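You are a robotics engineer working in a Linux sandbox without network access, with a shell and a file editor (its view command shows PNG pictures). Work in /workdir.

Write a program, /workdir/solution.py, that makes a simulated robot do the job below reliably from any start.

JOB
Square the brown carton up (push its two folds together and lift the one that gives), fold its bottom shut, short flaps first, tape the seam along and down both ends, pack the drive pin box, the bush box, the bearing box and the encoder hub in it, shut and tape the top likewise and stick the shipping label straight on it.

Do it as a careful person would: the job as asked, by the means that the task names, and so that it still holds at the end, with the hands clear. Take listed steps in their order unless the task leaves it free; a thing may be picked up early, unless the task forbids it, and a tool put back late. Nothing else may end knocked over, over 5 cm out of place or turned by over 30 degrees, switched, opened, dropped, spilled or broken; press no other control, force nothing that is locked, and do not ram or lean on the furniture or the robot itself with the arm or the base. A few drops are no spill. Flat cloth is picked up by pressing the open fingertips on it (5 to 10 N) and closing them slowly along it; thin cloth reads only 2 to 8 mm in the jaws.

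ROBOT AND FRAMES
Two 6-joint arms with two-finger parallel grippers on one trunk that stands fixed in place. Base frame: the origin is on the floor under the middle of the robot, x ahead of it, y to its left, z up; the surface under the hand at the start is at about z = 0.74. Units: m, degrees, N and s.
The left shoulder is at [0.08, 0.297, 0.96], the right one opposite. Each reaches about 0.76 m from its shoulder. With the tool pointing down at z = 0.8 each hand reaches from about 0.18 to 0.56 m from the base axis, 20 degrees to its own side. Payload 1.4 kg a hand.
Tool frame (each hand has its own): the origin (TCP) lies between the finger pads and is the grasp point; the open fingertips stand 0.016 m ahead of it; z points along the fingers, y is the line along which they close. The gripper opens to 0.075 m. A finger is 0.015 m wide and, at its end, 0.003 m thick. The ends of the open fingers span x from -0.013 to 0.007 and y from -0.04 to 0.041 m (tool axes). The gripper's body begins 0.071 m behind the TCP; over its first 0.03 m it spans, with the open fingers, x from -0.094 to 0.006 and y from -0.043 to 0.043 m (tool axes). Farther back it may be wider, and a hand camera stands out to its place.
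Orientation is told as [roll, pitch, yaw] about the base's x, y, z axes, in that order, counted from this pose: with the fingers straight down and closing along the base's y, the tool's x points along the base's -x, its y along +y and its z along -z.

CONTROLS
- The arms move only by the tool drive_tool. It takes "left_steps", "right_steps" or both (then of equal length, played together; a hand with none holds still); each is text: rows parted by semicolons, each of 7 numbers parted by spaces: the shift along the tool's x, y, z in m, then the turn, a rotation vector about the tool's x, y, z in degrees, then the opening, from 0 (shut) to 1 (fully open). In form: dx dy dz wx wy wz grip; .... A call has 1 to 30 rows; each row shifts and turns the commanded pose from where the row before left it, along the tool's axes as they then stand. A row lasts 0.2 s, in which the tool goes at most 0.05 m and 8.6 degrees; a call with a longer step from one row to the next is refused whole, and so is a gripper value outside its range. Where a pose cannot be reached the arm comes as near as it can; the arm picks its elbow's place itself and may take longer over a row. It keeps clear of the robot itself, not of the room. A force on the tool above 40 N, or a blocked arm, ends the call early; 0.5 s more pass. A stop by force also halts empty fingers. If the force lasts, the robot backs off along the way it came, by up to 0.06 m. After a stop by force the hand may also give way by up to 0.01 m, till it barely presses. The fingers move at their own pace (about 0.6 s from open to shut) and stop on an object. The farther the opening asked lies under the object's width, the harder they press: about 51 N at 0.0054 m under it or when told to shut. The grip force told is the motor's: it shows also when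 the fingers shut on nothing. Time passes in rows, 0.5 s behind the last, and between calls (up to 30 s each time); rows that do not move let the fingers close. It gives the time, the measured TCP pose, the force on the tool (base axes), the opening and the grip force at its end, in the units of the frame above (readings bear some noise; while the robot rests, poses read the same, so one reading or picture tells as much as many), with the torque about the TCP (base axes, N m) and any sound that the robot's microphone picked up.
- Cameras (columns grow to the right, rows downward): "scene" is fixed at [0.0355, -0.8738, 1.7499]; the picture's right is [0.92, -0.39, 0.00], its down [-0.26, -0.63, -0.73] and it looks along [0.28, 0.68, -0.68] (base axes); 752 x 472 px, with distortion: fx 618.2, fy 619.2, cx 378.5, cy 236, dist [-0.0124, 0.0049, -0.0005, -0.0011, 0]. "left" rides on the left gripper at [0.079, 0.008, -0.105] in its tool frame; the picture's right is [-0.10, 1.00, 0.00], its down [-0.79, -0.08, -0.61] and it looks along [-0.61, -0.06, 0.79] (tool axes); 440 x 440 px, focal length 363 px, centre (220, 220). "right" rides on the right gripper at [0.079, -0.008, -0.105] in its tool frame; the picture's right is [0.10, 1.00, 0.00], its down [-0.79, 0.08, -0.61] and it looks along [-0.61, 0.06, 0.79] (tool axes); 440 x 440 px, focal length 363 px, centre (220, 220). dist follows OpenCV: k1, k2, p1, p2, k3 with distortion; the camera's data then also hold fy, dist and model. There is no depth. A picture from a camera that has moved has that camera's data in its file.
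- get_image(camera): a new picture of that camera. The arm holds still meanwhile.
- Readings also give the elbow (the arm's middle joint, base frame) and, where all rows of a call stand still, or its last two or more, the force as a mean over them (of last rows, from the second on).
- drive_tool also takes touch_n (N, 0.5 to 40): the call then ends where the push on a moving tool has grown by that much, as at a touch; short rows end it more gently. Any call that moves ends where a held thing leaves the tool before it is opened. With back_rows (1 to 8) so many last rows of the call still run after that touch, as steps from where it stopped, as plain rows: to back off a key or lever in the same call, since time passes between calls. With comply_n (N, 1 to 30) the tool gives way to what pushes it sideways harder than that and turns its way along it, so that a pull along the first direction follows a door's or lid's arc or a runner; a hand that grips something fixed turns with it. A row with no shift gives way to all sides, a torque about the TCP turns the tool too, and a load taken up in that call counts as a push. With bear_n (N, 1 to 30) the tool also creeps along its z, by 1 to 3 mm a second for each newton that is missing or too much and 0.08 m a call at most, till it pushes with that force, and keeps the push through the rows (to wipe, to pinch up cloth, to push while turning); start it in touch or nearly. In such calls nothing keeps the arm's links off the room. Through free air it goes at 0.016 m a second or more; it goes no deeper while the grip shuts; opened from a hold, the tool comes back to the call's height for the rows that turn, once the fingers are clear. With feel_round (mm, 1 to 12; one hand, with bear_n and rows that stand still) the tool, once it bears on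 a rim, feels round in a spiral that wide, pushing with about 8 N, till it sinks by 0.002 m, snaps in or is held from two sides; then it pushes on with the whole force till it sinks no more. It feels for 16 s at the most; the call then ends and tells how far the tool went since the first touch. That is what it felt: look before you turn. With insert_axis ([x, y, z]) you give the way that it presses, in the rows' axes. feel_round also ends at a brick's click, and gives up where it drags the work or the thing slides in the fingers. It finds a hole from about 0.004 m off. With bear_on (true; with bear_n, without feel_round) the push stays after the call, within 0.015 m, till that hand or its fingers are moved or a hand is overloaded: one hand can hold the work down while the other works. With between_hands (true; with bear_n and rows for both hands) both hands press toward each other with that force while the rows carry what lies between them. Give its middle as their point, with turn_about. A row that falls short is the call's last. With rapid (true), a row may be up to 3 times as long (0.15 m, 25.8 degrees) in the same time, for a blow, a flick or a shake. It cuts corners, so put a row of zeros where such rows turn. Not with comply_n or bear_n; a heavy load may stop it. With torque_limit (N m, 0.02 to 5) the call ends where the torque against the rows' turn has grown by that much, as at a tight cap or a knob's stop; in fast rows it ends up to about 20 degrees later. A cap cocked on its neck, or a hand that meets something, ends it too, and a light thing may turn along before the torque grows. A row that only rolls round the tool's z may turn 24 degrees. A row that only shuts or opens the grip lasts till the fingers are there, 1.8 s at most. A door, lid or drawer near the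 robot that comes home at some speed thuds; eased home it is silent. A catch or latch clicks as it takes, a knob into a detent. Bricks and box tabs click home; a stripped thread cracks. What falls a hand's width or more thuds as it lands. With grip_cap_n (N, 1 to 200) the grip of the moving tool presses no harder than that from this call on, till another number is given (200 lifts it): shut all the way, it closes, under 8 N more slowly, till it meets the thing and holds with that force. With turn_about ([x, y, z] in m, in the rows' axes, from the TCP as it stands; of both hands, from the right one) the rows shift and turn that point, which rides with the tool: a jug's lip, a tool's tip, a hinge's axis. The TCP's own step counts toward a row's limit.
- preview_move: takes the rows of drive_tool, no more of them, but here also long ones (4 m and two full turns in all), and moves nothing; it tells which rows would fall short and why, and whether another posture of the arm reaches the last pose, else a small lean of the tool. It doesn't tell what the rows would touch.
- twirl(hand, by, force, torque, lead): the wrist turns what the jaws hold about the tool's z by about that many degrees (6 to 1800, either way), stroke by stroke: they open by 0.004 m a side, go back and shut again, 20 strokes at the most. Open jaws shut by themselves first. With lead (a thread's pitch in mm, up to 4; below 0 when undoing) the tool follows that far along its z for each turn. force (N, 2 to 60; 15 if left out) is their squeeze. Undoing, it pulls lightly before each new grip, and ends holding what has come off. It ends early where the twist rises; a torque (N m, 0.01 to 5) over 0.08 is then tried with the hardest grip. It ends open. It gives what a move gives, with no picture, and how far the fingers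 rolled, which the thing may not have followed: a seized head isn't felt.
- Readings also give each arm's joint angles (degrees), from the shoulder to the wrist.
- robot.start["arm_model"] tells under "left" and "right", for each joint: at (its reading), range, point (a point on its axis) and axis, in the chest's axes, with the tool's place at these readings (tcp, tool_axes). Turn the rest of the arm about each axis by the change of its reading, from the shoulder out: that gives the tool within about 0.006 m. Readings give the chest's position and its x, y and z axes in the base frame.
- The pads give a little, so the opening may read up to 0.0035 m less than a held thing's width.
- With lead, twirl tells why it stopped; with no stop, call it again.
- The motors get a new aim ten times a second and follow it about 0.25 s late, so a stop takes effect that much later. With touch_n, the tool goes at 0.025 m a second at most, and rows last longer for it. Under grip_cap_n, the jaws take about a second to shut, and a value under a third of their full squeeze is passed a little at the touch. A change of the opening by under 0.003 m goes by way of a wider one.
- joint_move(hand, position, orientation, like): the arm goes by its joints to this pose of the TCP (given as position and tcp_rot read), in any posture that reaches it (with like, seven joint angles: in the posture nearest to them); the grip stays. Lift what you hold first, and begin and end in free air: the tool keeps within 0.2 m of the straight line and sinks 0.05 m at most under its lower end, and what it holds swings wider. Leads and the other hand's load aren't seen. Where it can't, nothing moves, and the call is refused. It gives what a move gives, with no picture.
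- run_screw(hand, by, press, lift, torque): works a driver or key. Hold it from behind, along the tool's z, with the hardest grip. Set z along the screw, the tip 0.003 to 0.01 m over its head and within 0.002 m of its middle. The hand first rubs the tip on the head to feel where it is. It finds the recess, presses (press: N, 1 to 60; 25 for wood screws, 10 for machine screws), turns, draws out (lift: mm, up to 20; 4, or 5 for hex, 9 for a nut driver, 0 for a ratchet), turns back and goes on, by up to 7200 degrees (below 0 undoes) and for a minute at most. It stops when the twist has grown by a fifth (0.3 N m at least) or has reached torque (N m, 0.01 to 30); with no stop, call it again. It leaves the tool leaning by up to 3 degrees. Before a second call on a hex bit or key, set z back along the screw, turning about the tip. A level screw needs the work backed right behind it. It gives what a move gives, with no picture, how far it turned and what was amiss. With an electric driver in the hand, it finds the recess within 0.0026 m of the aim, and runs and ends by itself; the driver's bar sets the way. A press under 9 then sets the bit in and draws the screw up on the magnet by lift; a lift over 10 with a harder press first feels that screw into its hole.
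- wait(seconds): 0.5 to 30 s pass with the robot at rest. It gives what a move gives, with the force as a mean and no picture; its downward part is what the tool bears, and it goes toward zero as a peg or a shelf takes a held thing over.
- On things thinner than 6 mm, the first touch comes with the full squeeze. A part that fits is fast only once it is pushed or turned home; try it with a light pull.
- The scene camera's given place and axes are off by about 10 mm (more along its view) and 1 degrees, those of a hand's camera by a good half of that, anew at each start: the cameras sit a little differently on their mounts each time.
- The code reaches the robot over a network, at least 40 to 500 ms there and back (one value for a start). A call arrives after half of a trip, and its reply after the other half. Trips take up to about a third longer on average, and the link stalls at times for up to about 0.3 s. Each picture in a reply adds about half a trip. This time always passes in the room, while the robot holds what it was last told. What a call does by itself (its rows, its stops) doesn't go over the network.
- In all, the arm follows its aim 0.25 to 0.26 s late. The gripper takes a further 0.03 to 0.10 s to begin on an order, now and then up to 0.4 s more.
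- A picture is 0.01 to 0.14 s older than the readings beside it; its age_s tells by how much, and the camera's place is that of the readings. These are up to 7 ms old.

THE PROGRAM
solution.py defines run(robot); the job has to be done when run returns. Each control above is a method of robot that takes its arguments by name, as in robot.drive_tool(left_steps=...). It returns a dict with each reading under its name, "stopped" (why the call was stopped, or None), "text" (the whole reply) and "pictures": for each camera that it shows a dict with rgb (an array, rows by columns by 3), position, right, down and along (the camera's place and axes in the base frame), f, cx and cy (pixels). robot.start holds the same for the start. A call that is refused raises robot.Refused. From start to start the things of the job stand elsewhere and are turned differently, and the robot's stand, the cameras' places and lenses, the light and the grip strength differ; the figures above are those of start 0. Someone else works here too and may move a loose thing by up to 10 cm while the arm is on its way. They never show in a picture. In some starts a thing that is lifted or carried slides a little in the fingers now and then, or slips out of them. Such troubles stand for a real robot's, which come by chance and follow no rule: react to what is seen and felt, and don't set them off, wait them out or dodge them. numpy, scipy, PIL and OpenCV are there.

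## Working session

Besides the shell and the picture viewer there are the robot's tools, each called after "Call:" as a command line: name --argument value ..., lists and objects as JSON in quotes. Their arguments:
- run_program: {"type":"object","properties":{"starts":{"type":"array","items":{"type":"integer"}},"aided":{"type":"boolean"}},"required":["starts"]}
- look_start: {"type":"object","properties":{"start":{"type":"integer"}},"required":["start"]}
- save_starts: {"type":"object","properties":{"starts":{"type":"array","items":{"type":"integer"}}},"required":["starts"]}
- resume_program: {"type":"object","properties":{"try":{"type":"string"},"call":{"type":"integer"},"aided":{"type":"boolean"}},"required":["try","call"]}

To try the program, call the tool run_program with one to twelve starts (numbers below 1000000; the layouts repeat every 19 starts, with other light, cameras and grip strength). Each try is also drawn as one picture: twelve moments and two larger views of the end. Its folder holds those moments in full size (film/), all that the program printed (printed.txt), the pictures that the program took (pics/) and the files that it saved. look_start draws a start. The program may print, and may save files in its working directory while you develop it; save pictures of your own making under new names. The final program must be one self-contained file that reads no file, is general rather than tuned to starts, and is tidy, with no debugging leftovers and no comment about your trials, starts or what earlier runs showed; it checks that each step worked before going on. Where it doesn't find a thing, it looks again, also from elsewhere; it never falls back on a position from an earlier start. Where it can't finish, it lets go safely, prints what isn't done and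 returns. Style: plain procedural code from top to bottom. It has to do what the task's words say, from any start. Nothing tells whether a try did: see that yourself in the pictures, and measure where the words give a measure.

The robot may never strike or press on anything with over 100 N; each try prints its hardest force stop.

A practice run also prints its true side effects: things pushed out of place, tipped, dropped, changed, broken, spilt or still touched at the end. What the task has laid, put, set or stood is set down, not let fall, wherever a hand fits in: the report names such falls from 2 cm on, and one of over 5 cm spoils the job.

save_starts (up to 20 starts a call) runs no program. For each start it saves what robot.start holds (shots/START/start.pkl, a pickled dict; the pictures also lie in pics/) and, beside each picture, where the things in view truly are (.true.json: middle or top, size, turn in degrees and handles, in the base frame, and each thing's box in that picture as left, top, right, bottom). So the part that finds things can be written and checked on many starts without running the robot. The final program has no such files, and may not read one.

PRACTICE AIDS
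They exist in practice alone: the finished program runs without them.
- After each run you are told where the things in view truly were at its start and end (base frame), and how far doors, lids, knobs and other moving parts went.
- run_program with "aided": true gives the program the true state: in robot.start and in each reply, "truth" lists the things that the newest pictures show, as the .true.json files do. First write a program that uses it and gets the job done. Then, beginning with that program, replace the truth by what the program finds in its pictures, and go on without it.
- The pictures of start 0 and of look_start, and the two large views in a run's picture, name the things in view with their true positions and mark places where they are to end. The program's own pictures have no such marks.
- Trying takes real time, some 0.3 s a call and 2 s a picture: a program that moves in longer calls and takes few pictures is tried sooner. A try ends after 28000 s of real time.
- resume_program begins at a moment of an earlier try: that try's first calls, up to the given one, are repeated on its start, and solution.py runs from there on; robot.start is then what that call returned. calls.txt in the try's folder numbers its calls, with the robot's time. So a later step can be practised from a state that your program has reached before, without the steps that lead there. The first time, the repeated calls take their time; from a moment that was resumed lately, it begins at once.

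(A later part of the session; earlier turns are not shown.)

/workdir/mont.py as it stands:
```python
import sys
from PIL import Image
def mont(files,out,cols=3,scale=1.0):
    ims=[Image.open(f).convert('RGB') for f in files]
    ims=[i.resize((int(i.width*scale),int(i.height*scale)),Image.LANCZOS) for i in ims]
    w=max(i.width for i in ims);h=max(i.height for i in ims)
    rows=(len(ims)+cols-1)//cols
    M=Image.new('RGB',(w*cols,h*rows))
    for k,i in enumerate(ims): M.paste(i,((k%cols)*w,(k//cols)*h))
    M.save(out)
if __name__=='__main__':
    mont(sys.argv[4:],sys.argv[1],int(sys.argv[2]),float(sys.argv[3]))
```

```bash
cd /workdir; cat > rect.py <<'E'
import cv2,numpy as np,sys
# rectify leaflet from several starts
im=cv2.imread('shots/17/pics/000_scene.png')
im2=cv2.imread('shots/14/pics/000_scene.png')
a=im[0:300,390:730]; b=im2[0:330,440:752]
a=cv2.resize(a,None,fx=3,fy=3,interpolation=cv2.INTER_CUBIC)
cv2.imwrite('v/a.png',a)
E
python3 rect.py
cat > kin.py <<'E'
import numpy as np, pickle
from scipy.spatial.transform import Rotation as Rot
d=pickle.load(open('/workdir/shots/0/start.pkl','rb'))
for h in ['left','right']:
    m=d['arm_model'][h]
    P=np.array(m['point']);A=np.array(m['axis']);at=np.array(m['at'])
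    def fk(q):
        R=np.eye(3);t=np.zeros(3);pts=[];axs=[]
        for i in range(7):
            pts.append(R@P[i]+t);axs.append(R@A[i])
            if np.linalg.norm(A[i])==0: continue
            Ri=Rot.from_rotvec(A[i]/np.linalg.norm(A[i])*np.radians(q[i]-at[i])).as_matrix()
            t=R@(P[i]-Ri@P[i])+t; R=R@Ri
        return np.array(pts),np.array(axs),R@np.array(m['tcp'])+t,R@np.array(m['tool_axes']).T
    np.set_printoptions(precision=4,suppress=True)
    for q in ([0,0,0,90,0,90,0],):
        p,a,t,R=fk(q); print(h,q);print(np.hstack([p,a]));print(t);print(R)
E
python3 kin.py; python3 - <<'E'
import pickle
for s in range(19):
    d=pickle.load(open(f'/workdir/shots/{s}/start.pkl','rb'))
    p=d['pictures']['scene']
    print(s,d['left_position'],d['left_tcp_rot'],d['right_position'],d['right_tcp_rot'],p['position'],p['f'],p['rgb'].shape,d['pictures']['left']['f'],d['pictures']['left']['rgb'].shape)
E
```

```text
left [0, 0, 0, 90, 0, 90, 0]
[[ 0.06    0.3    -0.0409  0.      0.     -1.    ]
 [ 0.08    0.3     0.      0.      1.      0.    ]
 [ 0.08    0.3     0.      0.      0.      0.    ]
 [ 0.08    0.3     0.264   0.      1.      0.    ]
 [ 0.325   0.3     0.324   0.      1.      0.    ]
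 [ 0.399   0.3     0.3635  0.     -0.      1.    ]
 [ 0.4343  0.3     0.324  -1.     -0.      0.    ]]
[0.5653 0.2999 0.28  ]
[[ 0.     -0.      1.    ]
 [-0.0001  1.      0.    ]
 [-1.     -0.0001 -0.    ]]
right [0, 0, 0, 90, 0, 90, 0]
[[ 0.06   -0.3    -0.0409  0.      0.      1.    ]
 [ 0.08   -0.2999  0.      0.0001  1.      0.    ]
 [ 0.08   -0.2999  0.      0.      0.      0.    ]
 [ 0.08   -0.2999  0.264   0.0001  1.     -0.    ]
 [ 0.325  -0.3     0.324   0.0001  1.      0.    ]
 [ 0.399  -0.3     0.3635 -0.0001 -0.0001 -1.    ]
 [ 0.4343 -0.3     0.324   1.     -0.0002 -0.0001]]
[ 0.5653 -0.3001  0.28  ]
[[-0.      0.0001  1.    ]
 [-0.0001  1.     -0.0002]
 [-1.0001 -0.0001 -0.0001]]
0 [0.3066, 0.2518, 0.9552] [0.3, -0.4, -0.6] [0.2722, -0.0331, 0.9561] [0.2, -0.3, 0.5] [ 0.0355 -0.8738  1.7499] 618.2 (472, 752, 3) 363.0 (440, 440, 3)
1 [0.2991, 0.1525, 0.9988] [0.0, -0.5, -0.6] [0.2589, -0.0904, 1.0184] [0.2, -0.3, 0.5] [ 0.1161 -0.7817  1.4497] 618.2 (472, 752, 3) 363.0 (440, 440, 3)
2 [0.3151, 0.1163, 0.9555] [0.1, -0.6, -0.6] [0.3607, -0.1622, 0.9558] [0.5, -0.3, 0.6] [ 0.2263 -0.6988  1.5464] 613.6 (472, 752, 3) 363.0 (440, 440, 3)
3 [0.2984, 0.5563, 0.9562] [0.4, -0.2, 0.5] [0.3206, -0.0938, 0.9562] [0.5, 0.0, 0.6] [ 0.3021 -0.7217  1.4678] 618.2 (472, 752, 3) 363.0 (440, 440, 3)
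4 [0.3227, 0.5274, 0.9564] [0.4, -0.3, 0.6] [0.3053, -0.1359, 0.9555] [0.5, -0.1, 0.4] [-0.3315  0.8671  2.2478] 618.2 (472, 752, 3) 363.0 (440, 440, 3)
5 [0.3115, 0.1272, 0.9799] [0.1, -0.6, -0.6] [0.3028, -0.1445, 1.0239] [-0.2, -0.5, 0.7] [ 0.1762 -0.8693  1.4119] 595.5 (472, 752, 3) 363.0 (440, 440, 3)
6 [0.2966, 0.3987, 0.9519] [0.2, 0.6, 0.6] [0.3232, -0.2274, 1.023] [0.5, -0.3, 0.4] [ 0.0949 -0.8646  1.4733] 537.8 (472, 752, 3) 363.0 (440, 440, 3)
7 [0.3072, 0.1307, 0.9556] [-0.7, -0.1, -0.6] [0.3088, -0.1286, 0.984] [0.5, -0.2, 0.6] [ 0.2658 -0.8638  1.4457] 566.3 (472, 752, 3) 363.0 (440, 440, 3)
8 [0.2686, 0.0595, 0.9966] [0.1, -0.6, -0.7] [0.3322, -0.2166, 0.9551] [-0.1, -0.5, 0.5] [-0.4687 -1.0915  1.9911] 618.2 (472, 752, 3) 363.0 (440, 440, 3)
9 [0.2798, 0.4309, 0.9767] [0.1, 0.4, 0.5] [0.2907, -0.1641, 1.0016] [0.5, -0.1, 0.5] [ 0.1752 -0.8557  1.5183] 618.2 (472, 752, 3) 363.0 (440, 440, 3)
10 [0.3544, 0.1773, 0.9557] [0.0, -0.6, -0.4] [0.2591, -0.0915, 1.0021] [0.0, -0.5, 0.7] [ 0.065  -0.783   1.4708] 580.5 (472, 752, 3) 363.0 (440, 440, 3)
11 [0.3462, 0.4954, 0.9536] [0.7, -0.2, 0.7] [0.3386, -0.2061, 0.9555] [-0.2, -0.5, 0.5] [0.037  0.5424 1.6872] 469.1 (472, 752, 3) 363.0 (440, 440, 3)
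12 [0.2686, 0.058, 0.9556] [0.0, -0.6, -0.5] [0.3394, -0.2063, 0.9866] [-0.3, -0.6, 0.7] [ 0.118  -0.8524  1.4524] 618.2 (472, 752, 3) 363.0 (440, 440, 3)
13 [0.2796, 0.4279, 0.9993] [0.2, 0.6, 0.5] [0.3249, -0.2278, 0.9974] [-0.3, -0.5, 0.5] [ 0.3188 -0.8657  1.3789] 524.9 (472, 752, 3) 363.0 (440, 440, 3)
14 [0.272, 0.4446, 0.9536] [0.2, 0.7, 0.5] [0.3004, -0.1502, 1.022] [-0.2, -0.5, 0.6] [ 0.0467 -0.7944  1.4083] 618.2 (472, 752, 3) 363.0 (440, 440, 3)
15 [0.2944, 0.4016, 0.9532] [0.4, 0.7, 0.5] [0.3548, -0.2877, 0.9556] [0.5, -0.4, 0.5] [0.1483 0.5421 1.6941] 444.9 (472, 752, 3) 363.0 (440, 440, 3)
16 [0.3084, 0.128, 0.9558] [-0.6, -0.1, -0.5] [0.3048, -0.136, 0.956] [0.6, -0.1, 0.5] [-0.075  -0.8721  1.7754] 618.2 (472, 752, 3) 363.0 (440, 440, 3)
17 [0.2831, 0.1814, 1.0116] [0.2, -0.7, -0.5] [0.2703, -0.0501, 0.9555] [0.0, -0.5, 0.6] [ 0.1093 -0.5974  1.5071] 618.2 (472, 752, 3) 363.0 (440, 440, 3)
18 [0.2879, 0.4156, 0.954] [0.3, 0.6, 0.5] [0.3117, -0.2428, 0.9553] [0.4, -0.2, 0.5] [ 0.0252 -0.8299  1.3859] 618.2 (472, 752, 3) 363.0 (440, 440, 3)
```

View /workdir/v/a.png

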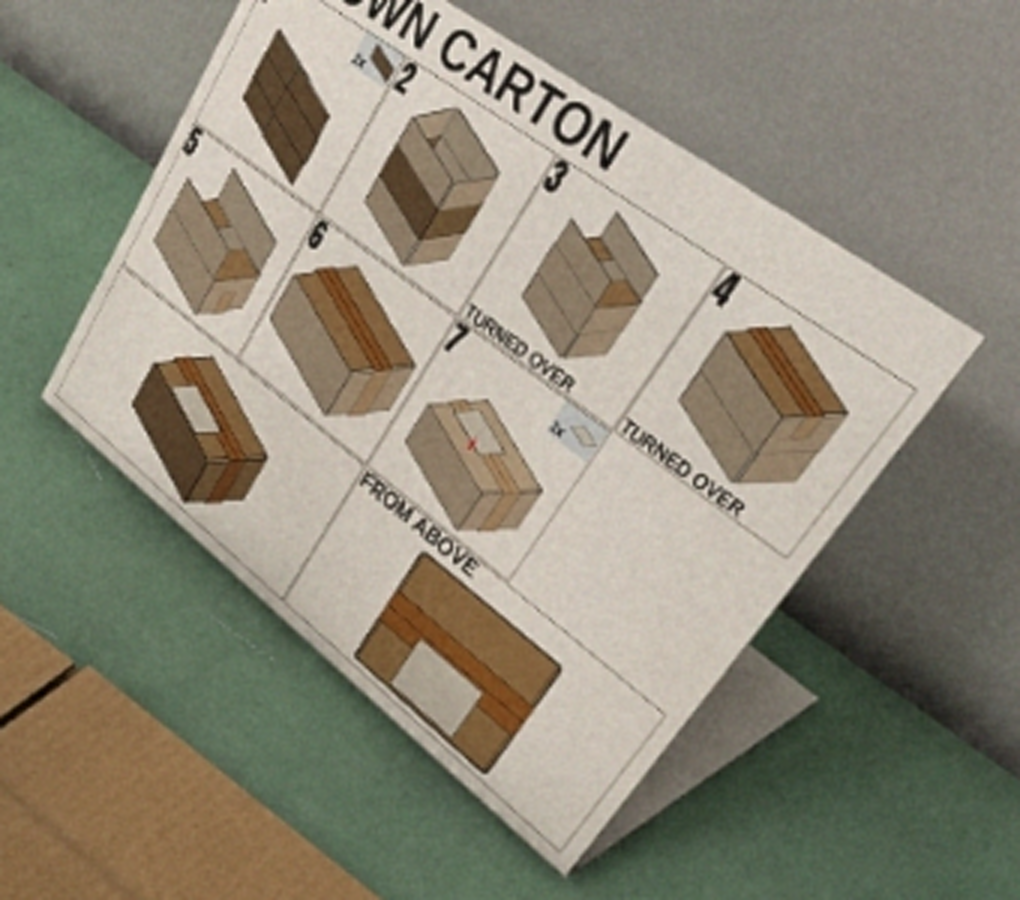

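```bash
cd /workdir; mkdir -p dev; cat > dev/lib0.py <<'E'
import json, pickle, time
import numpy as np, cv2
from scipy.spatial.transform import Rotation as Rot
np.set_printoptions(precision=4, suppress=True, linewidth=160)
R0 = np.diag([-1.0, 1.0, -1.0])
S = {}
def rpy(r, p, y):
    return Rot.from_euler('xyz', [r, p, y], degrees=True).as_matrix() @ R0
def to_rpy(R):
    return Rot.from_matrix(R @ R0).as_euler('xyz', degrees=True)
def meas(h):
    r = S['r']
    return np.array(r[h + '_position']), rpy(*r[h + '_tcp_rot'])
def init(robot):
    S['robot'] = robot; S['r'] = robot.start
    S['cmd'] = {h: meas(h) for h in ('left', 'right')}
    S['grip'] = {h: min(1.0, robot.start[h + '_finger_gap'] / 0.075) for h in ('left', 'right')}
def truth():
    return {t['name']: t for t in S['r'].get('truth', [])} if isinstance(S['r'].get('truth'), list) else S['r'].get('truth')
def interp(a, b, n):
    rv = Rot.from_matrix(a[1].T @ b[1]).as_rotvec()
    return [(a[0] + (b[0] - a[0]) * k / n, a[1] @ Rot.from_rotvec(rv * k / n).as_matrix()) for k in range(1, n + 1)]
def nsteps(a, b, step, turn):
    return max(1, int(np.ceil(np.linalg.norm(b[0] - a[0]) / step)), int(np.ceil(np.degrees(Rot.from_matrix(a[1].T @ b[1]).magnitude()) / turn)))
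def rows_of(h, poses, grips):
    p, R = S['cmd'][h]; out = []
    for (q, Q), g in zip(poses, grips):
        d = R.T @ (q - p); w = np.degrees(Rot.from_matrix(R.T @ Q).as_rotvec())
        out.append('%.5f %.5f %.5f %.3f %.3f %.3f %.4f' % (*d, *w, g)); p, R = q, Q
    return '; '.join(out)
def play(paths, grips=None, **kw):
    n = len(next(iter(paths.values())))
    grips = grips or {}
    for i in range(0, n, 30):
        a = {}
        for h, ps in paths.items():
            g = grips.get(h, S['grip'][h]); g = [g] * n if np.isscalar(g) else g
            a[h + '_steps'] = rows_of(h, ps[i:i + 30], g[i:i + 30])
            S['cmd'][h] = ps[i:i + 30][-1]; S['grip'][h] = g[i:i + 30][-1]
        S['r'] = S['robot'].drive_tool(**a, **kw)
        if S['r']['stopped']:
            print('STOP', S['r']['stopped'])
            for h in paths: S['cmd'][h] = meas(h)
            break
    return S['r']
def go(left=None, right=None, gl=None, gr=None, step=0.04, turn=8, **kw):
    t = {h: (np.array(v[0], float), v[1] if v[1] is not None else S['cmd'][h][1]) for h, v in (('left', left), ('right', right)) if v is not None}
    g = {h: v for h, v in (('left', gl), ('right', gr)) if v is not None}
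    for h in g: t.setdefault(h, S['cmd'][h])
    n = max(nsteps(S['cmd'][h], t[h], step, turn) for h in t)
    return play({h: interp(S['cmd'][h], t[h], n) for h in t}, g, **kw)
def show(tag, hands=('left', 'right')):
    r = S['r']
    for h in hands:
        p, R = meas(h); c = S['cmd'][h]
        print(tag, 't%.1f' % r['time_s'], h[0], p, np.round(r[h + '_tcp_rot'], 1), 'err', np.round((p - c[0]) * 1000, 1), np.round(np.degrees(Rot.from_matrix(R @ c[1].T).as_rotvec()), 1), 'F', r[h + '_ft_force'], 'gap', r[h + '_finger_gap'], 'q', np.round(r[h + '_joint angles']).astype(int)[[0, 1, 3, 4, 5, 6]])
def snap(cam):
    r = S['robot'].get_image(camera=cam); S['img'] = r
    return r['pictures'][cam]
E
cat > dev/e1.py <<'E'
def run(robot):
    init(robot)
    print(robot.start.keys()); print(str(robot.start.get('truth'))[:600])
    show('start')
    t=time.time()
    r=go(right=S['cmd']['right']); show('zero',['right']); print(r['text']); print(r.keys(), r['pictures'].keys(), time.time()-t)
    for i in range(3):
        r=go(right=S['cmd']['right']); show('zero',['right'])
    go(left=([0.30,0.25,0.98],rpy(0,0,0)), right=([0.33,-0.55,0.92],rpy(0,0,0))); show('a')
    t=time.time()
    snap('right'); print(S['img']['text'], S['img'].keys(), time.time()-t)
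    go(right=([0.42,-0.56,0.88],rpy(0,20,0))); show('b',['right']); snap('right')
    go(right=([0.50,-0.56,0.86],rpy(0,10,0))); show('c',['right']); snap('right')
    go(right=([0.50,-0.48,0.82],rpy(0,0,-60))); show('d',['right']); snap('right')
    go(right=([0.45,-0.50,0.90],rpy(0,0,0)))
    go(right=([0.45,-0.25,0.92],rpy(0,-25,0)), left=([0.42,0.13,0.88],rpy(0,0,0))); show('e'); snap('right'); snap('left')
    go(right=([0.45,-0.35,0.86],rpy(0,-25,0)), left=([0.42,0.13,0.84],rpy(0,-30,0))); show('f'); snap('right'); snap('left')
    snap('scene')
    print(json.dumps(S['img']['truth']))
E
cat > mk.sh <<'E'
#!/bin/bash
cd /workdir; cat "$@" > solution.py; python3 -c "import ast;ast.parse(open('solution.py').read())"
E
chmod +x mk.sh; ./mk.sh dev/lib0.py dev/e1.py
```

```text
(no output)
```

Call:
run_program --starts '[16]' --aided true

```text
start 16: the program ran to its end; ended at 19 s after 20 calls; force stops 0; side effects: none; picture: runs/003_start16/film.png
truly, at the start (base frame, m): brown carton middle [0.375, -0.115, 0.742], turned -90.0 degrees; drive pin box middle [0.316, 0.285, 0.755], turned 128.0 degrees; brown carton inside top [0.33, -0.115, 0.828], turned -90.0 degrees; bush box middle [0.241, 0.154, 0.755], turned -159.0 degrees; bearing box middle [0.274, 0.041, 0.75], turned -92.0 degrees; encoder hub middle [0.36, 0.08, 0.753], turned -90.0 degrees; shipping label middle [0.49, 0.13, 0.815], turned -90.0 degrees; brown carton front bottom flap middle [0.281, -0.115, 0.742], turned to 0.0 degrees (shut 90.0, open 0.0); brown carton left bottom flap middle [0.285, -0.08, 0.749], turned to 0.0 degrees (shut 90.0, open 0.0); brown carton left wall middle [0.375, -0.08, 0.749], turned to 2.0 degrees (shut 90.0, open 0.0);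 brown carton back bottom flap middle [0.281, -0.285, 0.752], turned to 0.0 degrees (shut 90.0, open 0.0); brown carton back wall middle [0.375, -0.285, 0.752], turned to 178.0 degrees (shut 90.0, open 0.0); brown carton left top flap middle [0.465, -0.08, 0.749], turned to 0.0 degrees (shut 90.0, open 0.0); brown carton front top flap middle [0.469, -0.115, 0.742], turned to 0.0 degrees (shut 90.0, open 0.0); label feeder middle [0.516, 0.13, 0.777], turned -90.0 degrees; brown carton right bottom flap middle [0.285, -0.32, 0.745], turned to -0.0 degrees (shut 90.0, open 0.0)
truly, at the end (base frame, m): brown carton inside top [0.33, -0.115, 0.828], turned -90.0 degrees; bearing box middle [0.274, 0.041, 0.75], turned -92.0 degrees; shipping label middle [0.49, 0.13, 0.815], turned -90.0 degrees; label feeder middle [0.516, 0.13, 0.777], turned -90.0 degrees; brown carton right wall middle [0.375, -0.32, 0.745], turned to 2.0 degrees (shut 90.0, open 0.0); brown carton back wall middle [0.375, -0.285, 0.752], turned to 178.0 degrees (shut 90.0, open 0.0); brown carton right bottom flap middle [0.285, -0.32, 0.745], turned to -0.0 degrees (shut 90.0, open 0.0); brown carton back bottom flap middle [0.281, -0.285, 0.752], turned to 0.0 degrees (shut 90.0, open 0.0); brown carton right top flap middle [0.465, -0.32, 0.745], turned to -0.0 degrees (shut 90.0, open 0.0); brown carton back top flap middle [0.469, -0.285, 0.752], turned to 0.0 degrees (shut 90.0, open 0.0); red tape gun middle [0.394, -0.513, 0.769], turned 5.0 degrees; brown carton left wall middle [0.375, -0.08, 0.749], turned to 2.0 degrees (shut 90.0, open 0.0); brown carton left top flap middle [0.465, -0.08, 0.749], turned to 0.0 degrees (shut 90.0, open 0.0); brown carton left bottom flap middle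 [0.285, -0.08, 0.749], turned to 0.0 degrees (shut 90.0, open 0.0); brown carton front top flap middle [0.469, -0.115, 0.742], turned to 0.0 degrees (shut 90.0, open 0.0); brown carton front bottom flap middle [0.281, -0.115, 0.742], turned to 0.0 degrees (shut 90.0, open 0.0)
truly, parts that move: brown carton front bottom flap turns from 90 (shut) to 0 (open) degrees: 0 at the start, 0 to 0 on the way, 0 at the end; brown carton left bottom flap turns from 90 (shut) to 0 (open) degrees: 0 at the start, 0 to 0 on the way, 0 at the end; brown carton left wall turns from 90 (shut) to 0 (open) degrees: 2 at the start, 2 to 2 on the way, 2 at the end; brown carton back bottom flap turns from 90 (shut) to 0 (open) degrees: 0 at the start, 0 to 0 on the way, 0 at the end; brown carton back wall turns from 90 (shut) to 0 (open) degrees: 178 at the start, 178 to 178 on the way, 178 at the end; brown carton left top flap turns from 90 (shut) to 0 (open) degrees: 0 at the start, 0 to 0 on the way, 0 at the end; brown carton front top flap turns from 90 (shut) to 0 (open) degrees: 0 at the start, 0 to 0 on the way, 0 at the end; brown carton right bottom flap turns from 90 (shut) to 0 (open) degrees: -0 at the start, -0 to -0 on the way, -0 at the end
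 [0.375, -0.32, 0.745], "moves": "turns", "axis": [-1.0, 0.0, 0.0], "pivot": [0.375, -0.235, 0.743], "now": 2.0, "shut_open": [90.0, 0.0]}, {"name": "brown carton back wall", "centre": [0.375, -0.285, 0.752], "moves": "turns", "axis": [-1.0, 0.0, 0.0], "pivot": [0.375, -0.405, 0.75], "now": 178.0, "shut_open": [90.0, 0.0]}, {"name": "brown carton right bottom flap", "centre": [0.285, -0.32, 0.745], "handles": [[0.25, -0.293, 0.744]], "moves": "turns", "axis": [0.0, 1.0, -0.03], "pivot": [0.328, -0.32, 0.745], "now": -0.0, "shut_open": [90.0, 0.0]}, {"name": "brown carton back bottom flap", "centre": [0.281, -0.285, 0.752], "handles": [[0.246, -0.324, 0.752]], "moves": "turns", "axis": [0.0, -1.0, 0.0], "pivot": [0.324, -0.285, 0.752], "now": 0.0, "shut_open": [90.0, 0.0]}, {"name": "brown carton right top flap", "centre": [0.465, -0.32, 0.745], "handles": [[0.5, -0.32, 0.745]], "moves": "turns", "axis": [0.0, -1.0, 0.03], "pivot": [0.422, -0.32, 0.745], "now": -0.0, "shut_open": [90.0, 0.0]}, {"name": "brown carton back top flap", "centre": [0.469, -0.285, 0.752], "handles": [[0.504, -0.285, 0.752]], "moves": "turns", "axis": [0.0, 1.0, 0.0], "pivot": [0.426, -0.285, 0.752], "now": 0.0, "shut_open": [90.0, 0.0]}, {"name": "red tape gun", "centre": [0.394, -0.513, 0.769], "size": [0.307, 0.125, 0.058], "yaw": 5.0, "tilt": 0, "foot_top_z": [0.74, 0.798], "handles": [[0.302, -0.538, 0.769]]}, {"name": "brown carton left wall", "centre": [0.375, -0.08, 0.749], "moves": "turns", "axis": [-1.0, 0.0, 0.0], "pivot": [0.375, -0.165, 0.75], "now": 2.0, "shut_open": [90.0, 0.0]}, {"name": "brown carton left top flap", "centre": [0.465, -0.08, 0.749], "handles": [[0.5, -0.08, 0.749]], "moves": "turns", "axis": [0.0, 1.0, -0.03], "pivot": [0.422, -0.08, 0.749], "now": 0.0, "shut_open":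 [90.0, 0.0]}, {"name": "brown carton left bottom flap", "centre": [0.285, -0.08, 0.749], "handles": [[0.25, -0.107, 0.75]], "moves": "turns", "axis": [0.0, -1.0, 0.03], "pivot": [0.328, -0.08, 0.749], "now": 0.0, "shut_open": [90.0, 0.0]}, {"name": "brown carton front top flap", "centre": [0.469, -0.115, 0.742], "handles": [[0.504, -0.115, 0.742]], "moves": "turns", "axis": [0.0, -1.0, 0.0], "pivot": [0.426, -0.115, 0.742], "now": 0.0, "shut_open": [90.0, 0.0]}, {"name": "brown carton front bottom flap", "centre": [0.281, -0.115, 0.742], "handles": [[0.246, -0.076, 0.742]], "moves": "turns", "axis": [0.0, 1.0, 0.0], "pivot": [0.324, -0.115, 0.742], "now": 0.0, "shut_open": [90.0, 0.0]}]
```

```bash
cd /workdir; ls runs/003_start16 runs/003_start16/pics | tr '\n' ' '; head -c 5000 runs/003_start16/printed.txt | cut -c1-700; head -5 runs/003_start16/calls.txt | cut -c1-200
```

```text
runs/003_start16: calls.txt film film.png pics printed.txt solution.py  runs/003_start16/pics: 000_left.json 000_left.png 000_right.json 000_right.png 000_scene.json 000_scene.png 007_right.json 007_right.png 009_right.json 009_right.png 011_right.json 011_right.png 013_right.json 013_right.png 017_right.json 017_right.png 018_left.json 018_left.png 021_right.json 021_right.png 022_left.json 022_left.png 023_scene.json 023_scene.png dict_keys(['stopped', 'text', 'time_s', 'left_position', 'left_tcp_rot', 'left_ft_force', 'left_ft_torque', 'left_finger_gap', 'left_grasp_force', 'left_joint angles', 'left_elbow', 'right_position', 'right_tcp_rot', 'right_ft_force', 'right_ft_torque', 'right_finger_gap', 'right_grasp_force', 'right_joint angles', 'right_elbow', 'chest position', 'chest axes', 'truth', 'pictures', 'arm_model'])
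[{'name': 'brown carton', 'centre': [0.375, -0.115, 0.742], 'size': [0.24, 0.101, 0.004], 'yaw': -90.0, 'tilt': 0, 'foot_top_z': [0.74, 0.743]}, {'name': 'drive pin box', 'centre': [0.316, 0.285, 0.755], 'size': [0.075, 0.042, 0.03], 'yaw': 128.0, 'tilt': 0, 'foot_top_z': [0.74, 0.77]}, {'name': 'brown carton inside', 'top': [0.33, -0.115, 0.828], 'size': [0.228, 0.158], 'yaw': -90.0}, {'name': 'bush box', 'centre': [0.241, 0.154, 0.755], 'size': [0.075, 0.05, 0.03], 'yaw': -159.0, 'tilt': 0, 'foot_top_z': [0.74, 0.77]}, {'name': 'bearing box', 'centre': [0.274, 0.041, 0.75], 'size': [0.052, 0
start t0.0 l [0.3084 0.128  0.9558] [-0.6 -0.1 -0.5] err [0. 0. 0.] [0. 0. 0.] F [-0.7, 0.4, 0.3] gap 0.075 q [30 14 94 72 90 30]
start t0.0 r [ 0.3048 -0.136   0.956 ] [ 0.6 -0.1  0.5] err [0. 0. 0.] [0. 0. 0.] F [-0.4, 0.3, -0.7] gap 0.075 q [29 13 96 71 90 29]
zero t0.9 r [ 0.3048 -0.1359  0.956 ] [ 0.6 -0.1  0.5] err [0.  0.1 0. ] [0. 0. 0.] F [0.0, 0.2, -0.5] gap 0.075 q [29 13 96 71 90 29]
time_s: 0.9
left_position: [0.3084, 0.1279, 0.9559]
left_tcp_rot: [-0.6, -0.1, -0.6]
left_ft_force: [-0.1, 0.2, -0.4]
left_mean force: [-0.16, -0.02, -0.37]
left_ft_torque: [0.01, -0.01, 0.03]
left_finger_gap: 0.075
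left_grasp_force: 0.0
left_joint angles: [30.3, 14.5, 0.0, 93.6, 71.5, 89.6, 29.8]
left_elbow: [0.1341, 0.257, 1.216]
right_position: [0.3048, -0.1359, 0.956]
right_tcp_rot: [0.6, -0.1, 0.5]
right_ft_force: [0.0, 0.2, -0.5]
right_mean force: [-0.33, 0.03, -0.18]
right_ft_torque: [0.0, 0.0, 0.03]
right_finger_gap: 0.075
right_grasp_force: 0.1
right_joint angles: [29.4, 13.0, 0.0, 95.6, 71.1, 89.5, 28.9]
right_elbow: [0.1289, -0.261, 1.2169]
right joints allow a turn about the tool's z of: [90.0, -150.0]
chest position: [-0.0001, 0.0002, 0.9601]
chest axes: [[1.0, 0.0, 0.0], [0.0, 1.0, 0.0], [0.0, 0.0, 1.0]]
dict_keys(['stopped', 'text', 'time_s', 'left_position', 'left_tcp_rot', 'left_ft_force', 'left_mean force', 'left_ft_torque', 'left_finger_gap', 'left_grasp_force', 'left_joint angles', 'left_elbow', 'right_position', 'right_tcp_rot', 'right_ft_force', 'right_mean force', 'right_ft_torque', 'right_finger_gap', 'right_grasp_force', 'right_joint angles', 'right_elbow', "right joints allow a turn about the tool's z of", 'chest position', 'chest axes', 'truth', 'pictures']) dict_keys([]) 0.5374207496643066
zero t1.8 r [ 0.3048 -0.1359  0.956 ] [ 0.6 -0.1  0.5] err [0.  0.1 0. ] [0. 0. 0.] F [-0.3, -0.2, 0.0] gap 0.075 q [29 13 96 71 90 29]
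zero t2.6 r [ 0.3048 -0.1359  0.956 ] [ 0.6 -0.1  0.5] err [0.  0.1 0. ] [0. 0. 0.] F [0.5, -0.2, 1.1] gap 0.075 q [29 13 96 71 90 29]
zero t3.5 r [ 0.3048 -0.1359  0.956 ] [ 0.6 -0.1  0.5] err [0.  0.1 0. ] [0. 0. 0.] F [-0.6, 0.0, -0.1] gap 0.075 q [29 13 96 71 90 29]
a t6.4 l [0.3036 0.2487 0.9786] [-0.2  0.1  0.5] err [ 3.6 -1.3 -1.4] [-0.2  0.1  0.5] F [2.1, 0.2, 1.3] gap 0.075 q [ 10   4 100  75  90  10]
a t6.4 r [ 0.333  -0.5504  0.9214] [-1.1 -0.5 -1. ] err [ 3.  -0.4  1.4] [-1.1 -0.5 -1. ] F [-1.8, 1.9, 0.1] gap 0.075 q [-38  29  81  69  91 -37]
taken dict_keys(['stopped', 'text', 'taken', 'truth', 'pictures']) 1.1833276748657227
b t7.7 r [ 0.3894 -0.5568  0.8964] [-0.5  8.9  0.6] err [-30.6   3.2  16.4] [ -0.4 -11.1   0.7] F [-3.5, 2.2, -1.3] gap 0.075 q [-33  53  49  85  95 -33]
c t8.8 r [ 0.4045 -0.5595  0.8951] [-1.7  7.6  0.2] err [-95.5   0.5  35.1] [-1.7 -2.4  0.5] F [-4.2, 2.1, -0.8] gap 0.075 q [-32  56  44  86  96 -32]
d t11.3 r [ 0.3934 -0.4754  0.853 ] [ -0.4   0.1 -58.2] err [-106.6    4.6   33. ] [-0.1  0.4  1.8] F [3.3, -2.1, -0.9] gap 0.075 q [-31  36  86  58  90  28]
e t16.1 l [0.4187 0.132  0.8803] [-0.2 -0.3 -0.6] err [-1.3  2.   0.3] [-0.2 -0.3 -0.6] F [-1.7, 0.4, -0.1] gap 0.075 q [23 39 75 66 90 22]
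e t16.1 r [ 0.3412 -0.245   0.9477] [ -0.1 -24.5   1.8] err [-108.8    5.    27.7] [-0.1  0.5  1.8] F [0.9, 0.7, 0.5] gap 0.075 q [ 12  -9 121  44  94  10]
f t18.1 l [0.4071 0.1354 0.8338] [  1.1 -26.5  -1.3] err [-12.9   5.4  -6.2] [ 1.   3.5 -0.8] F [2.0, -0.1, -0.2] gap 0.075 q [ 28  21 116  20 103  24]
f t18.1 r [ 0.3432 -0.3451  0.8931] [ -0.6 -24.9  -1.4] err [-106.8    4.9   33.1] [-0.5  0.1 -1.7] F [-0.1, 0.0, 0.9] gap 0.075 q [-10  -6 132  30  87  -8]
[{"name": "brown carton inside", "top": [0.33, -0.115, 0.828], "size": [0.228, 0.158], "yaw": -90.0}, {"name": "bearing box", "centre": [0.274, 0.041, 0.75], "size": [0.052, 0.052, 0.02], "yaw": -92.0, "tilt": 0, "foot_top_z": [0.74, 0.76]}, {"name": "shipping label", "centre": [0.49, 0.13, 0.815], "size": [0.076, 0.114, 0.0], "yaw": -90.0, "tilt": 0, "foot_top_z": [0.814, 0.816]}, {"name": "label feeder", "
1 0.9 s drive_tool
2 1.8 s drive_tool
3 2.6 s drive_tool
4 3.5 s drive_tool
5 6.4 s drive_tool
```

```bash
cd /workdir; P=runs/003_start16/pics; python3 mont.py v/a.png 3 1.3 $P/007_right.png $P/009_right.png $P/013_right.png $P/018_left.png $P/022_left.png $P/021_right.png
```

```text
(no output)
```

View /workdir/v/a.png

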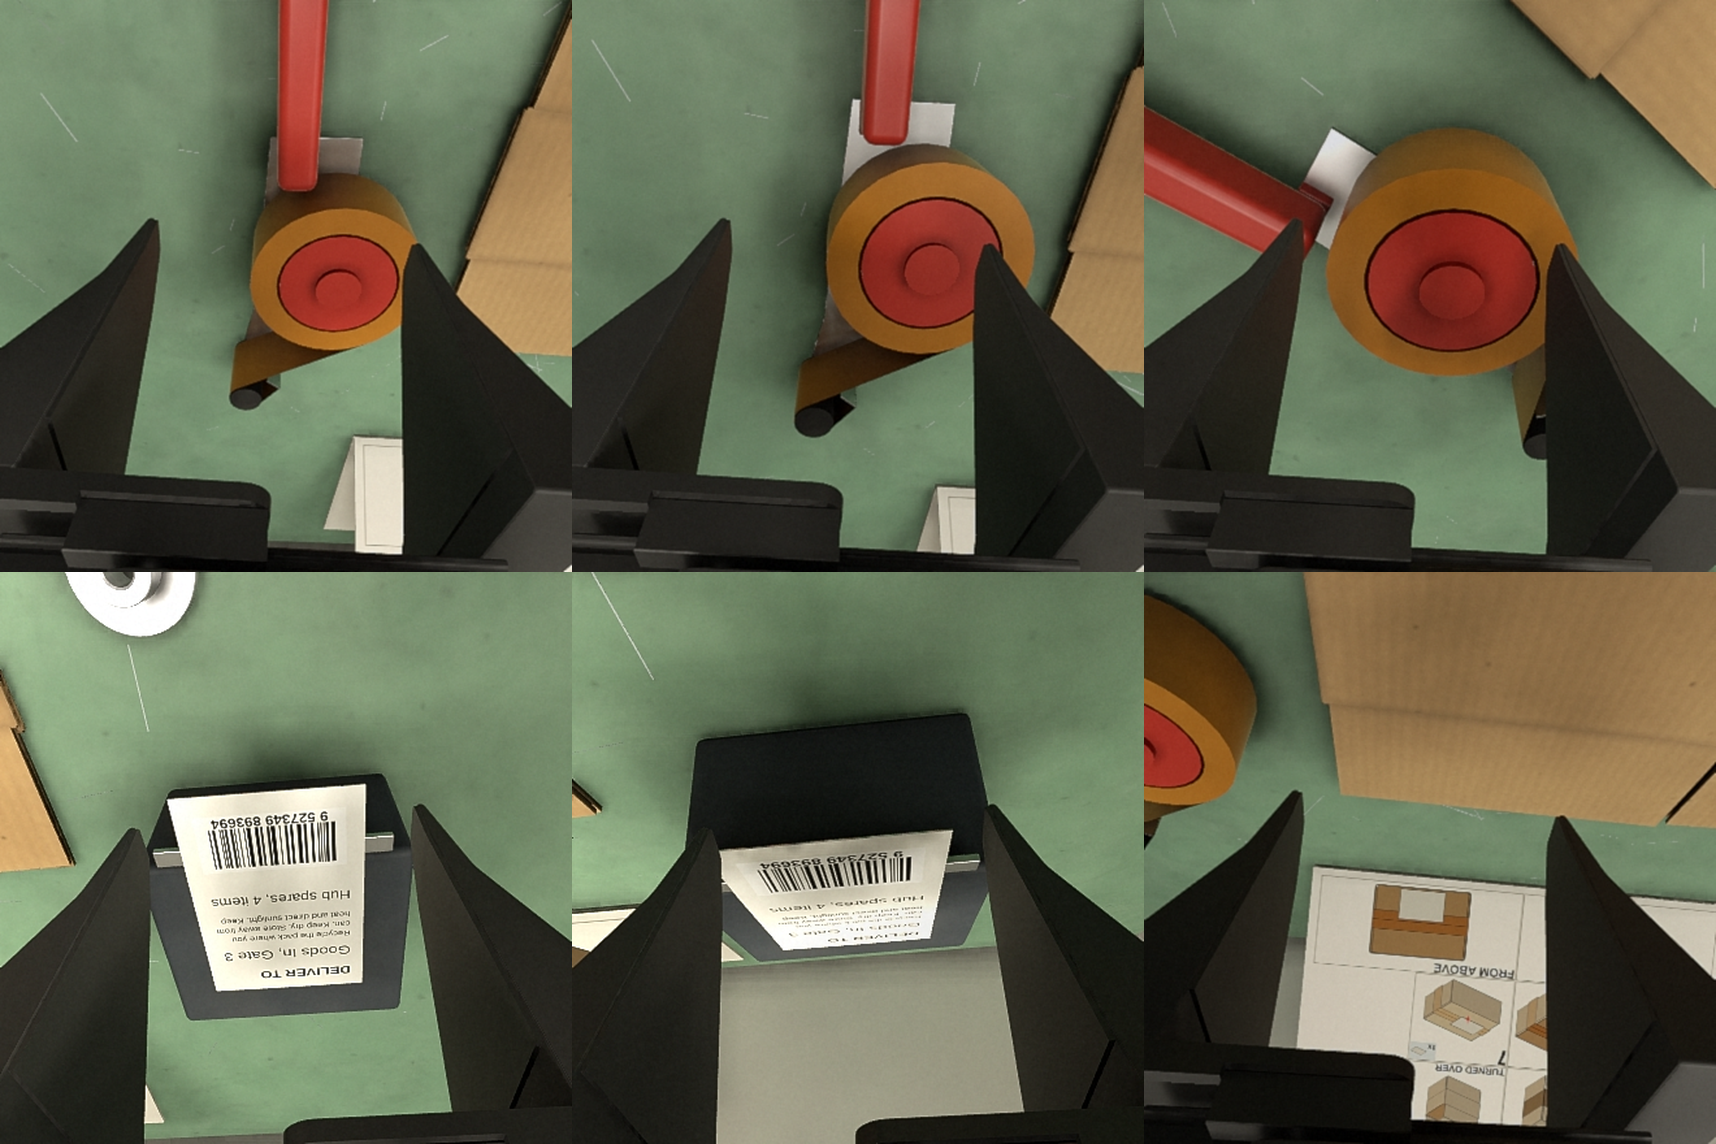

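View /workdir/runs/003_start16/film.png

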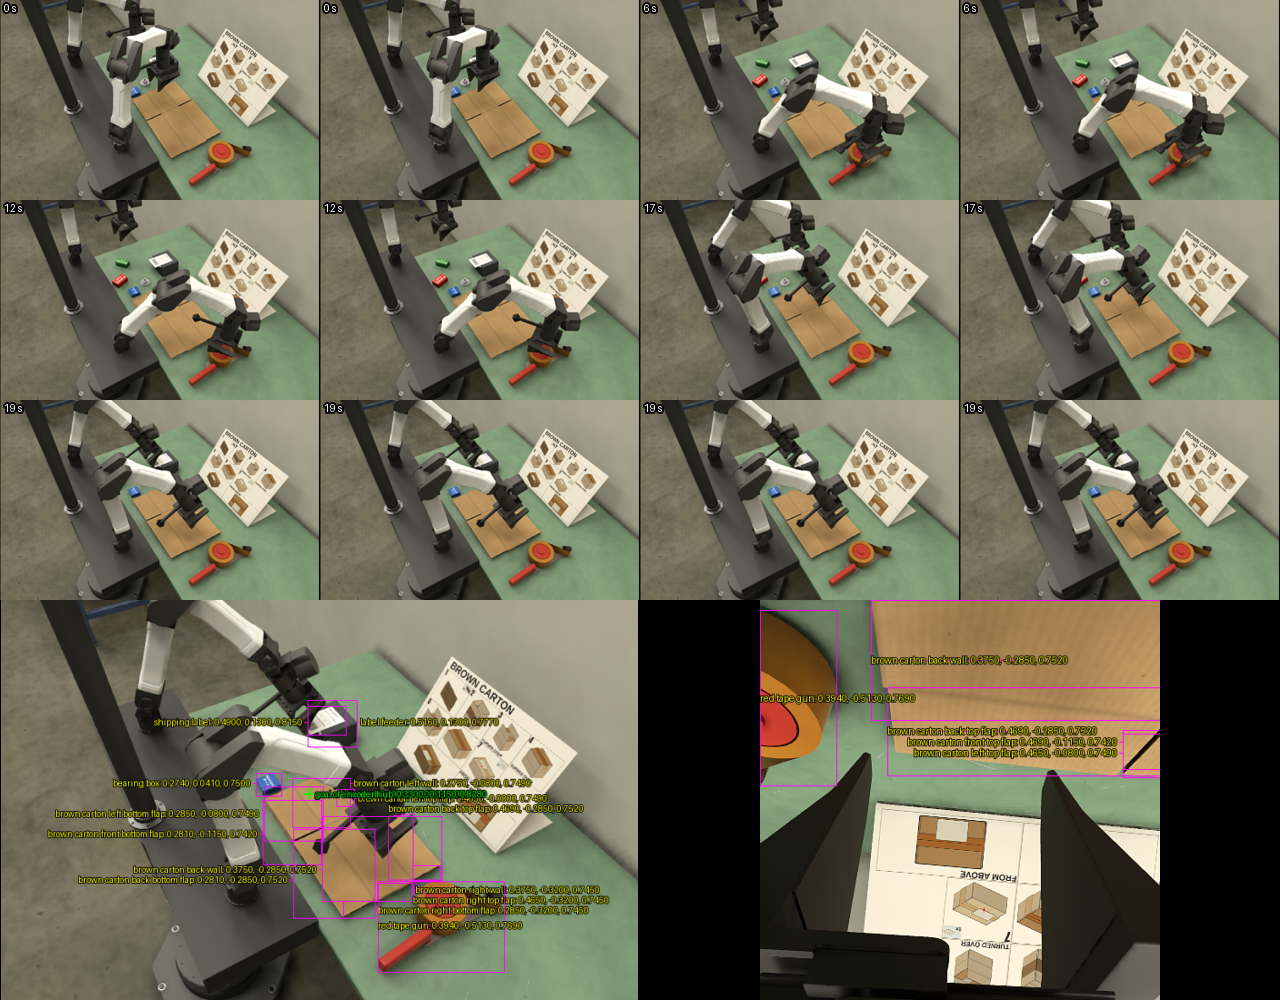

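```bash
cd /workdir
cat > dev/kin.py <<'E'
LIM = np.array([[-148, 173], [-88, 118], [2, 175], [-88, 88], [2, 178], [-118, 118]], float)
MIR = np.diag([1.0, -1.0, 1.0])
RE = np.array([[0, 0, 1.0], [0, 1, 0], [-1, 0, 0]])
def rx(a):
    c, s = np.cos(np.radians(a)), np.sin(np.radians(a)); return np.array([[1, 0, 0], [0, c, -s], [0, s, c]])
def ry(a):
    c, s = np.cos(np.radians(a)), np.sin(np.radians(a)); return np.array([[c, 0, s], [0, 1, 0], [-s, 0, c]])
def rz(a):
    c, s = np.cos(np.radians(a)), np.sin(np.radians(a)); return np.array([[c, -s, 0], [s, c, 0], [0, 0, 1]])
def unit(v):
    v = np.asarray(v, float); return v / np.linalg.norm(v)
def frame(z, x=None, y=None):
    z = unit(z)
    if x is not None:
        x = unit(np.asarray(x, float) - z * np.dot(x, z)); y = np.cross(z, x)
    else:
        y = unit(np.asarray(y, float) - z * np.dot(y, z)); x = np.cross(y, z)
    return np.column_stack([x, y, z])
def fk(h, q):
    R1 = rz(q[0]); p2 = np.array([0.06, -0.3, 0.96]) + R1 @ [0.02, 0, 0]
    R2 = R1 @ ry(q[1]); p3 = p2 + R2 @ [0, 0, 0.264]
    R3 = R2 @ ry(q[2] - 90); p4 = p3 + R3 @ [0.245, 0, 0.06]
    R4 = R3 @ ry(q[3]); p5 = p4 + R4 @ [0.074, 0, 0]
    R6 = R4 @ rz(90 - q[4]) @ rx(q[5]); p = p5 + R6 @ [0.1663, 0, -0.044]
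    R = R6 @ RE; pts = np.array([p2, p3, p4, p5])
    if h == 'left':
        return MIR @ p, MIR @ R @ MIR, pts @ MIR
    return p, R, pts
def ik(h, p, R):
    if h == 'left':
        p, R = MIR @ p, MIR @ R @ MIR
    w = p - R @ [0.044, 0, 0.1663] - [0.06, -0.3, 0.96]
    q1 = np.degrees(np.arctan2(w[1], w[0]))
    Q = rz(-q1) @ R @ RE.T
    a = np.degrees(np.arcsin(np.clip(Q[1, 0], -1, 1))); phi = np.degrees(np.arctan2(-Q[2, 0], Q[0, 0]))
    X = rz(-a) @ ry(-phi) @ Q
    q6 = np.degrees(np.arctan2(X[2, 1], X[1, 1]))
    r = np.hypot(w[0], w[1]) - 0.02 - 0.074 * np.cos(np.radians(phi)); z = w[2] + 0.074 * np.sin(np.radians(phi))
    l1, l2, d = 0.264, np.hypot(0.245, 0.06), np.hypot(r, z)
    c = (d * d - l1 * l1 - l2 * l2) / (2 * l1 * l2)
    if abs(c) > 1:
        return None
    e = np.arccos(c)
    q2 = np.degrees(np.arctan2(r, z) - np.arctan2(l2 * np.sin(e), l1 + l2 * np.cos(e)))
    q3 = np.degrees(e + np.arctan2(0.06, 0.245))
    return np.array([q1, q2, q3, phi - q2 - q3 + 90, 90 - a, q6])
def margin(h, p, R):
    q = ik(h, np.asarray(p, float), R)
    return -99 if q is None else min((q - LIM[:, 0]).min(), (LIM[:, 1] - q).min(), q[2] - 25)
E
cat > dev/t.py <<'E'
exec(open('/workdir/dev/lib0.py').read()); exec(open('/workdir/dev/kin.py').read())
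print(ik('left',np.array([0.4071,0.1354,0.8338]),rpy(1.1,-26.5,-1.3)), ik('right',np.array([0.3934,-0.4754,0.853]),rpy(-0.4,0.1,-58.2)), ik('right',np.array([0.3432,-0.3451,0.8931]),rpy(-0.6,-24.9,-1.4)))
for y,z in [(-0.42,0.755),(-0.38,0.82),(-0.3,0.86),(-0.2,0.86)]:
  for roll in (30,45,60): print(y,z,roll,ik('right',np.array([0.375,y,z]),rpy(roll,0,0)).round())
for roll in (-30,-45,-60): print(ik('left',np.array([0.375,0.01,0.755]),rpy(roll,0,0)).round())
E
python3 dev/t.py
```

```text
[ 28.1413  20.5807 116.0948  19.8069 102.6245  24.4622] [-30.7033  36.4601  85.5786  58.2346  90.3086  27.4971] [ -9.5575  -6.2719 131.6097  29.9065  87.1699  -7.4038]
-0.42 0.755 30 [-30.  53.  88.  56.  64. -33.]
-0.42 0.755 45 [-33.  64.  74.  71.  54. -43.]
-0.42 0.755 60 [-36.  78.  55.  93.  46. -56.]
-0.38 0.82 30 [-24.  41.  93.  60.  63. -28.]
-0.38 0.82 45 [-29.  50.  83.  72.  52. -38.]
-0.38 0.82 60 [-32.  62.  71.  89.  43. -51.]
-0.3 0.86 30 [-13.  30. 100.  57.  61. -15.]
-0.3 0.86 45 [-18.  37.  96.  65.  48. -25.]
-0.3 0.86 60 [-22.  47.  89.  77.  37. -39.]
-0.2 0.86 30 [  3.  26. 106.  46.  60.   3.]
-0.2 0.86 45 [ -3.  30. 107.  46.  45.  -4.]
-0.2 0.86 60 [ -7.  37. 105.  50.  31. -14.]
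[ 30.  46. 101.  17.  64.  34.]
[ 26.  47. 109.   1.  50.  34.]
[ 22.  52. 114. -19.  37.  39.]
```

```bash
cd /workdir; cat > dev/dbg.py <<'E'
import builtins
LOG = open('log.txt', 'w')
def print(*a, **k):
    builtins.print(*a, **k, file=LOG, flush=True)
TR = {}
def tr(r=None):
    for t in (r or S['r']).get('truth') or []:
        TR[t['name'].replace('brown carton ', '')] = t
    return TR
def ang(tag='', r=None):
    T = {t['name'].replace('brown carton ', ''): t for t in (r or S['r']).get('truth') or []}
    tr(r)
    s = ' '.join('%s=%.0f' % (''.join(w[0] for w in n.split()).replace('bbf','Bbf'), t['now']) for n, t in sorted(T.items()) if 'now' in t)
    c = T.get('brown carton')
    print(tag, 't%.1f' % S['r']['time_s'], s, '' if c is None else (c['centre'], c['yaw'], c['tilt']))
def scene(tag=''):
    snap('scene'); ang(tag, S['img'])
def extra():
    print('   ', [l for l in S['r']['text'].split('\n') if not l.startswith(('left_', 'right_', 'chest', 'time_s', 'left joints', 'right joints'))])
E
cat > dev/e2.py <<'E'
def run(robot):
    init(robot); tr()
    x=0.375
    RL=rpy(-35,0,0); RR=rpy(40,0,0)
    go(left=([x,0.035,0.85],RL), right=([x,-0.43,0.88],RR), gl=0, gr=0); show('a')
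    go(left=([x,0.028,0.78],RL), right=([x,-0.428,0.78],RR)); show('b')
    go(left=([x,0.028,0.745],RL), step=0.005, touch_n=4); show('c'); extra()
    go(right=([x,-0.428,0.745],RR), step=0.005, touch_n=4); show('c'); extra()
    snap('right'); snap('left'); scene()
    pl=S['cmd']['left'][0]; pr=S['cmd']['right'][0]
    go(left=(pl+[0,-0.01,0],RL), right=(pr+[0,0.015,0.001],RR), step=0.005); show('d'); ang(); snap('right')
    p0=pr+[0,0.018,0]
    for th in [5,10,15,20,30,45,60,75,90,100]:
        t=np.radians(th); r=0.17 if th<=20 else 0.17
        go(right=(p0+[0,r*(1-np.cos(t))+0.003,r*np.sin(t)*(1-0.15*min(1,th/45))],RR), step=0.01); show('th%d'%th); ang()
        if th in (10,30,60,100): scene()
    p=S['cmd']['right'][0]
    go(right=(p+[0,-0.15,0],RR), step=0.01); show('rel'); scene()
    S['r']=robot.wait(seconds=10); ang()
E
./mk.sh dev/lib0.py dev/kin.py dev/dbg.py dev/e2.py
```

```text
(no output)
```

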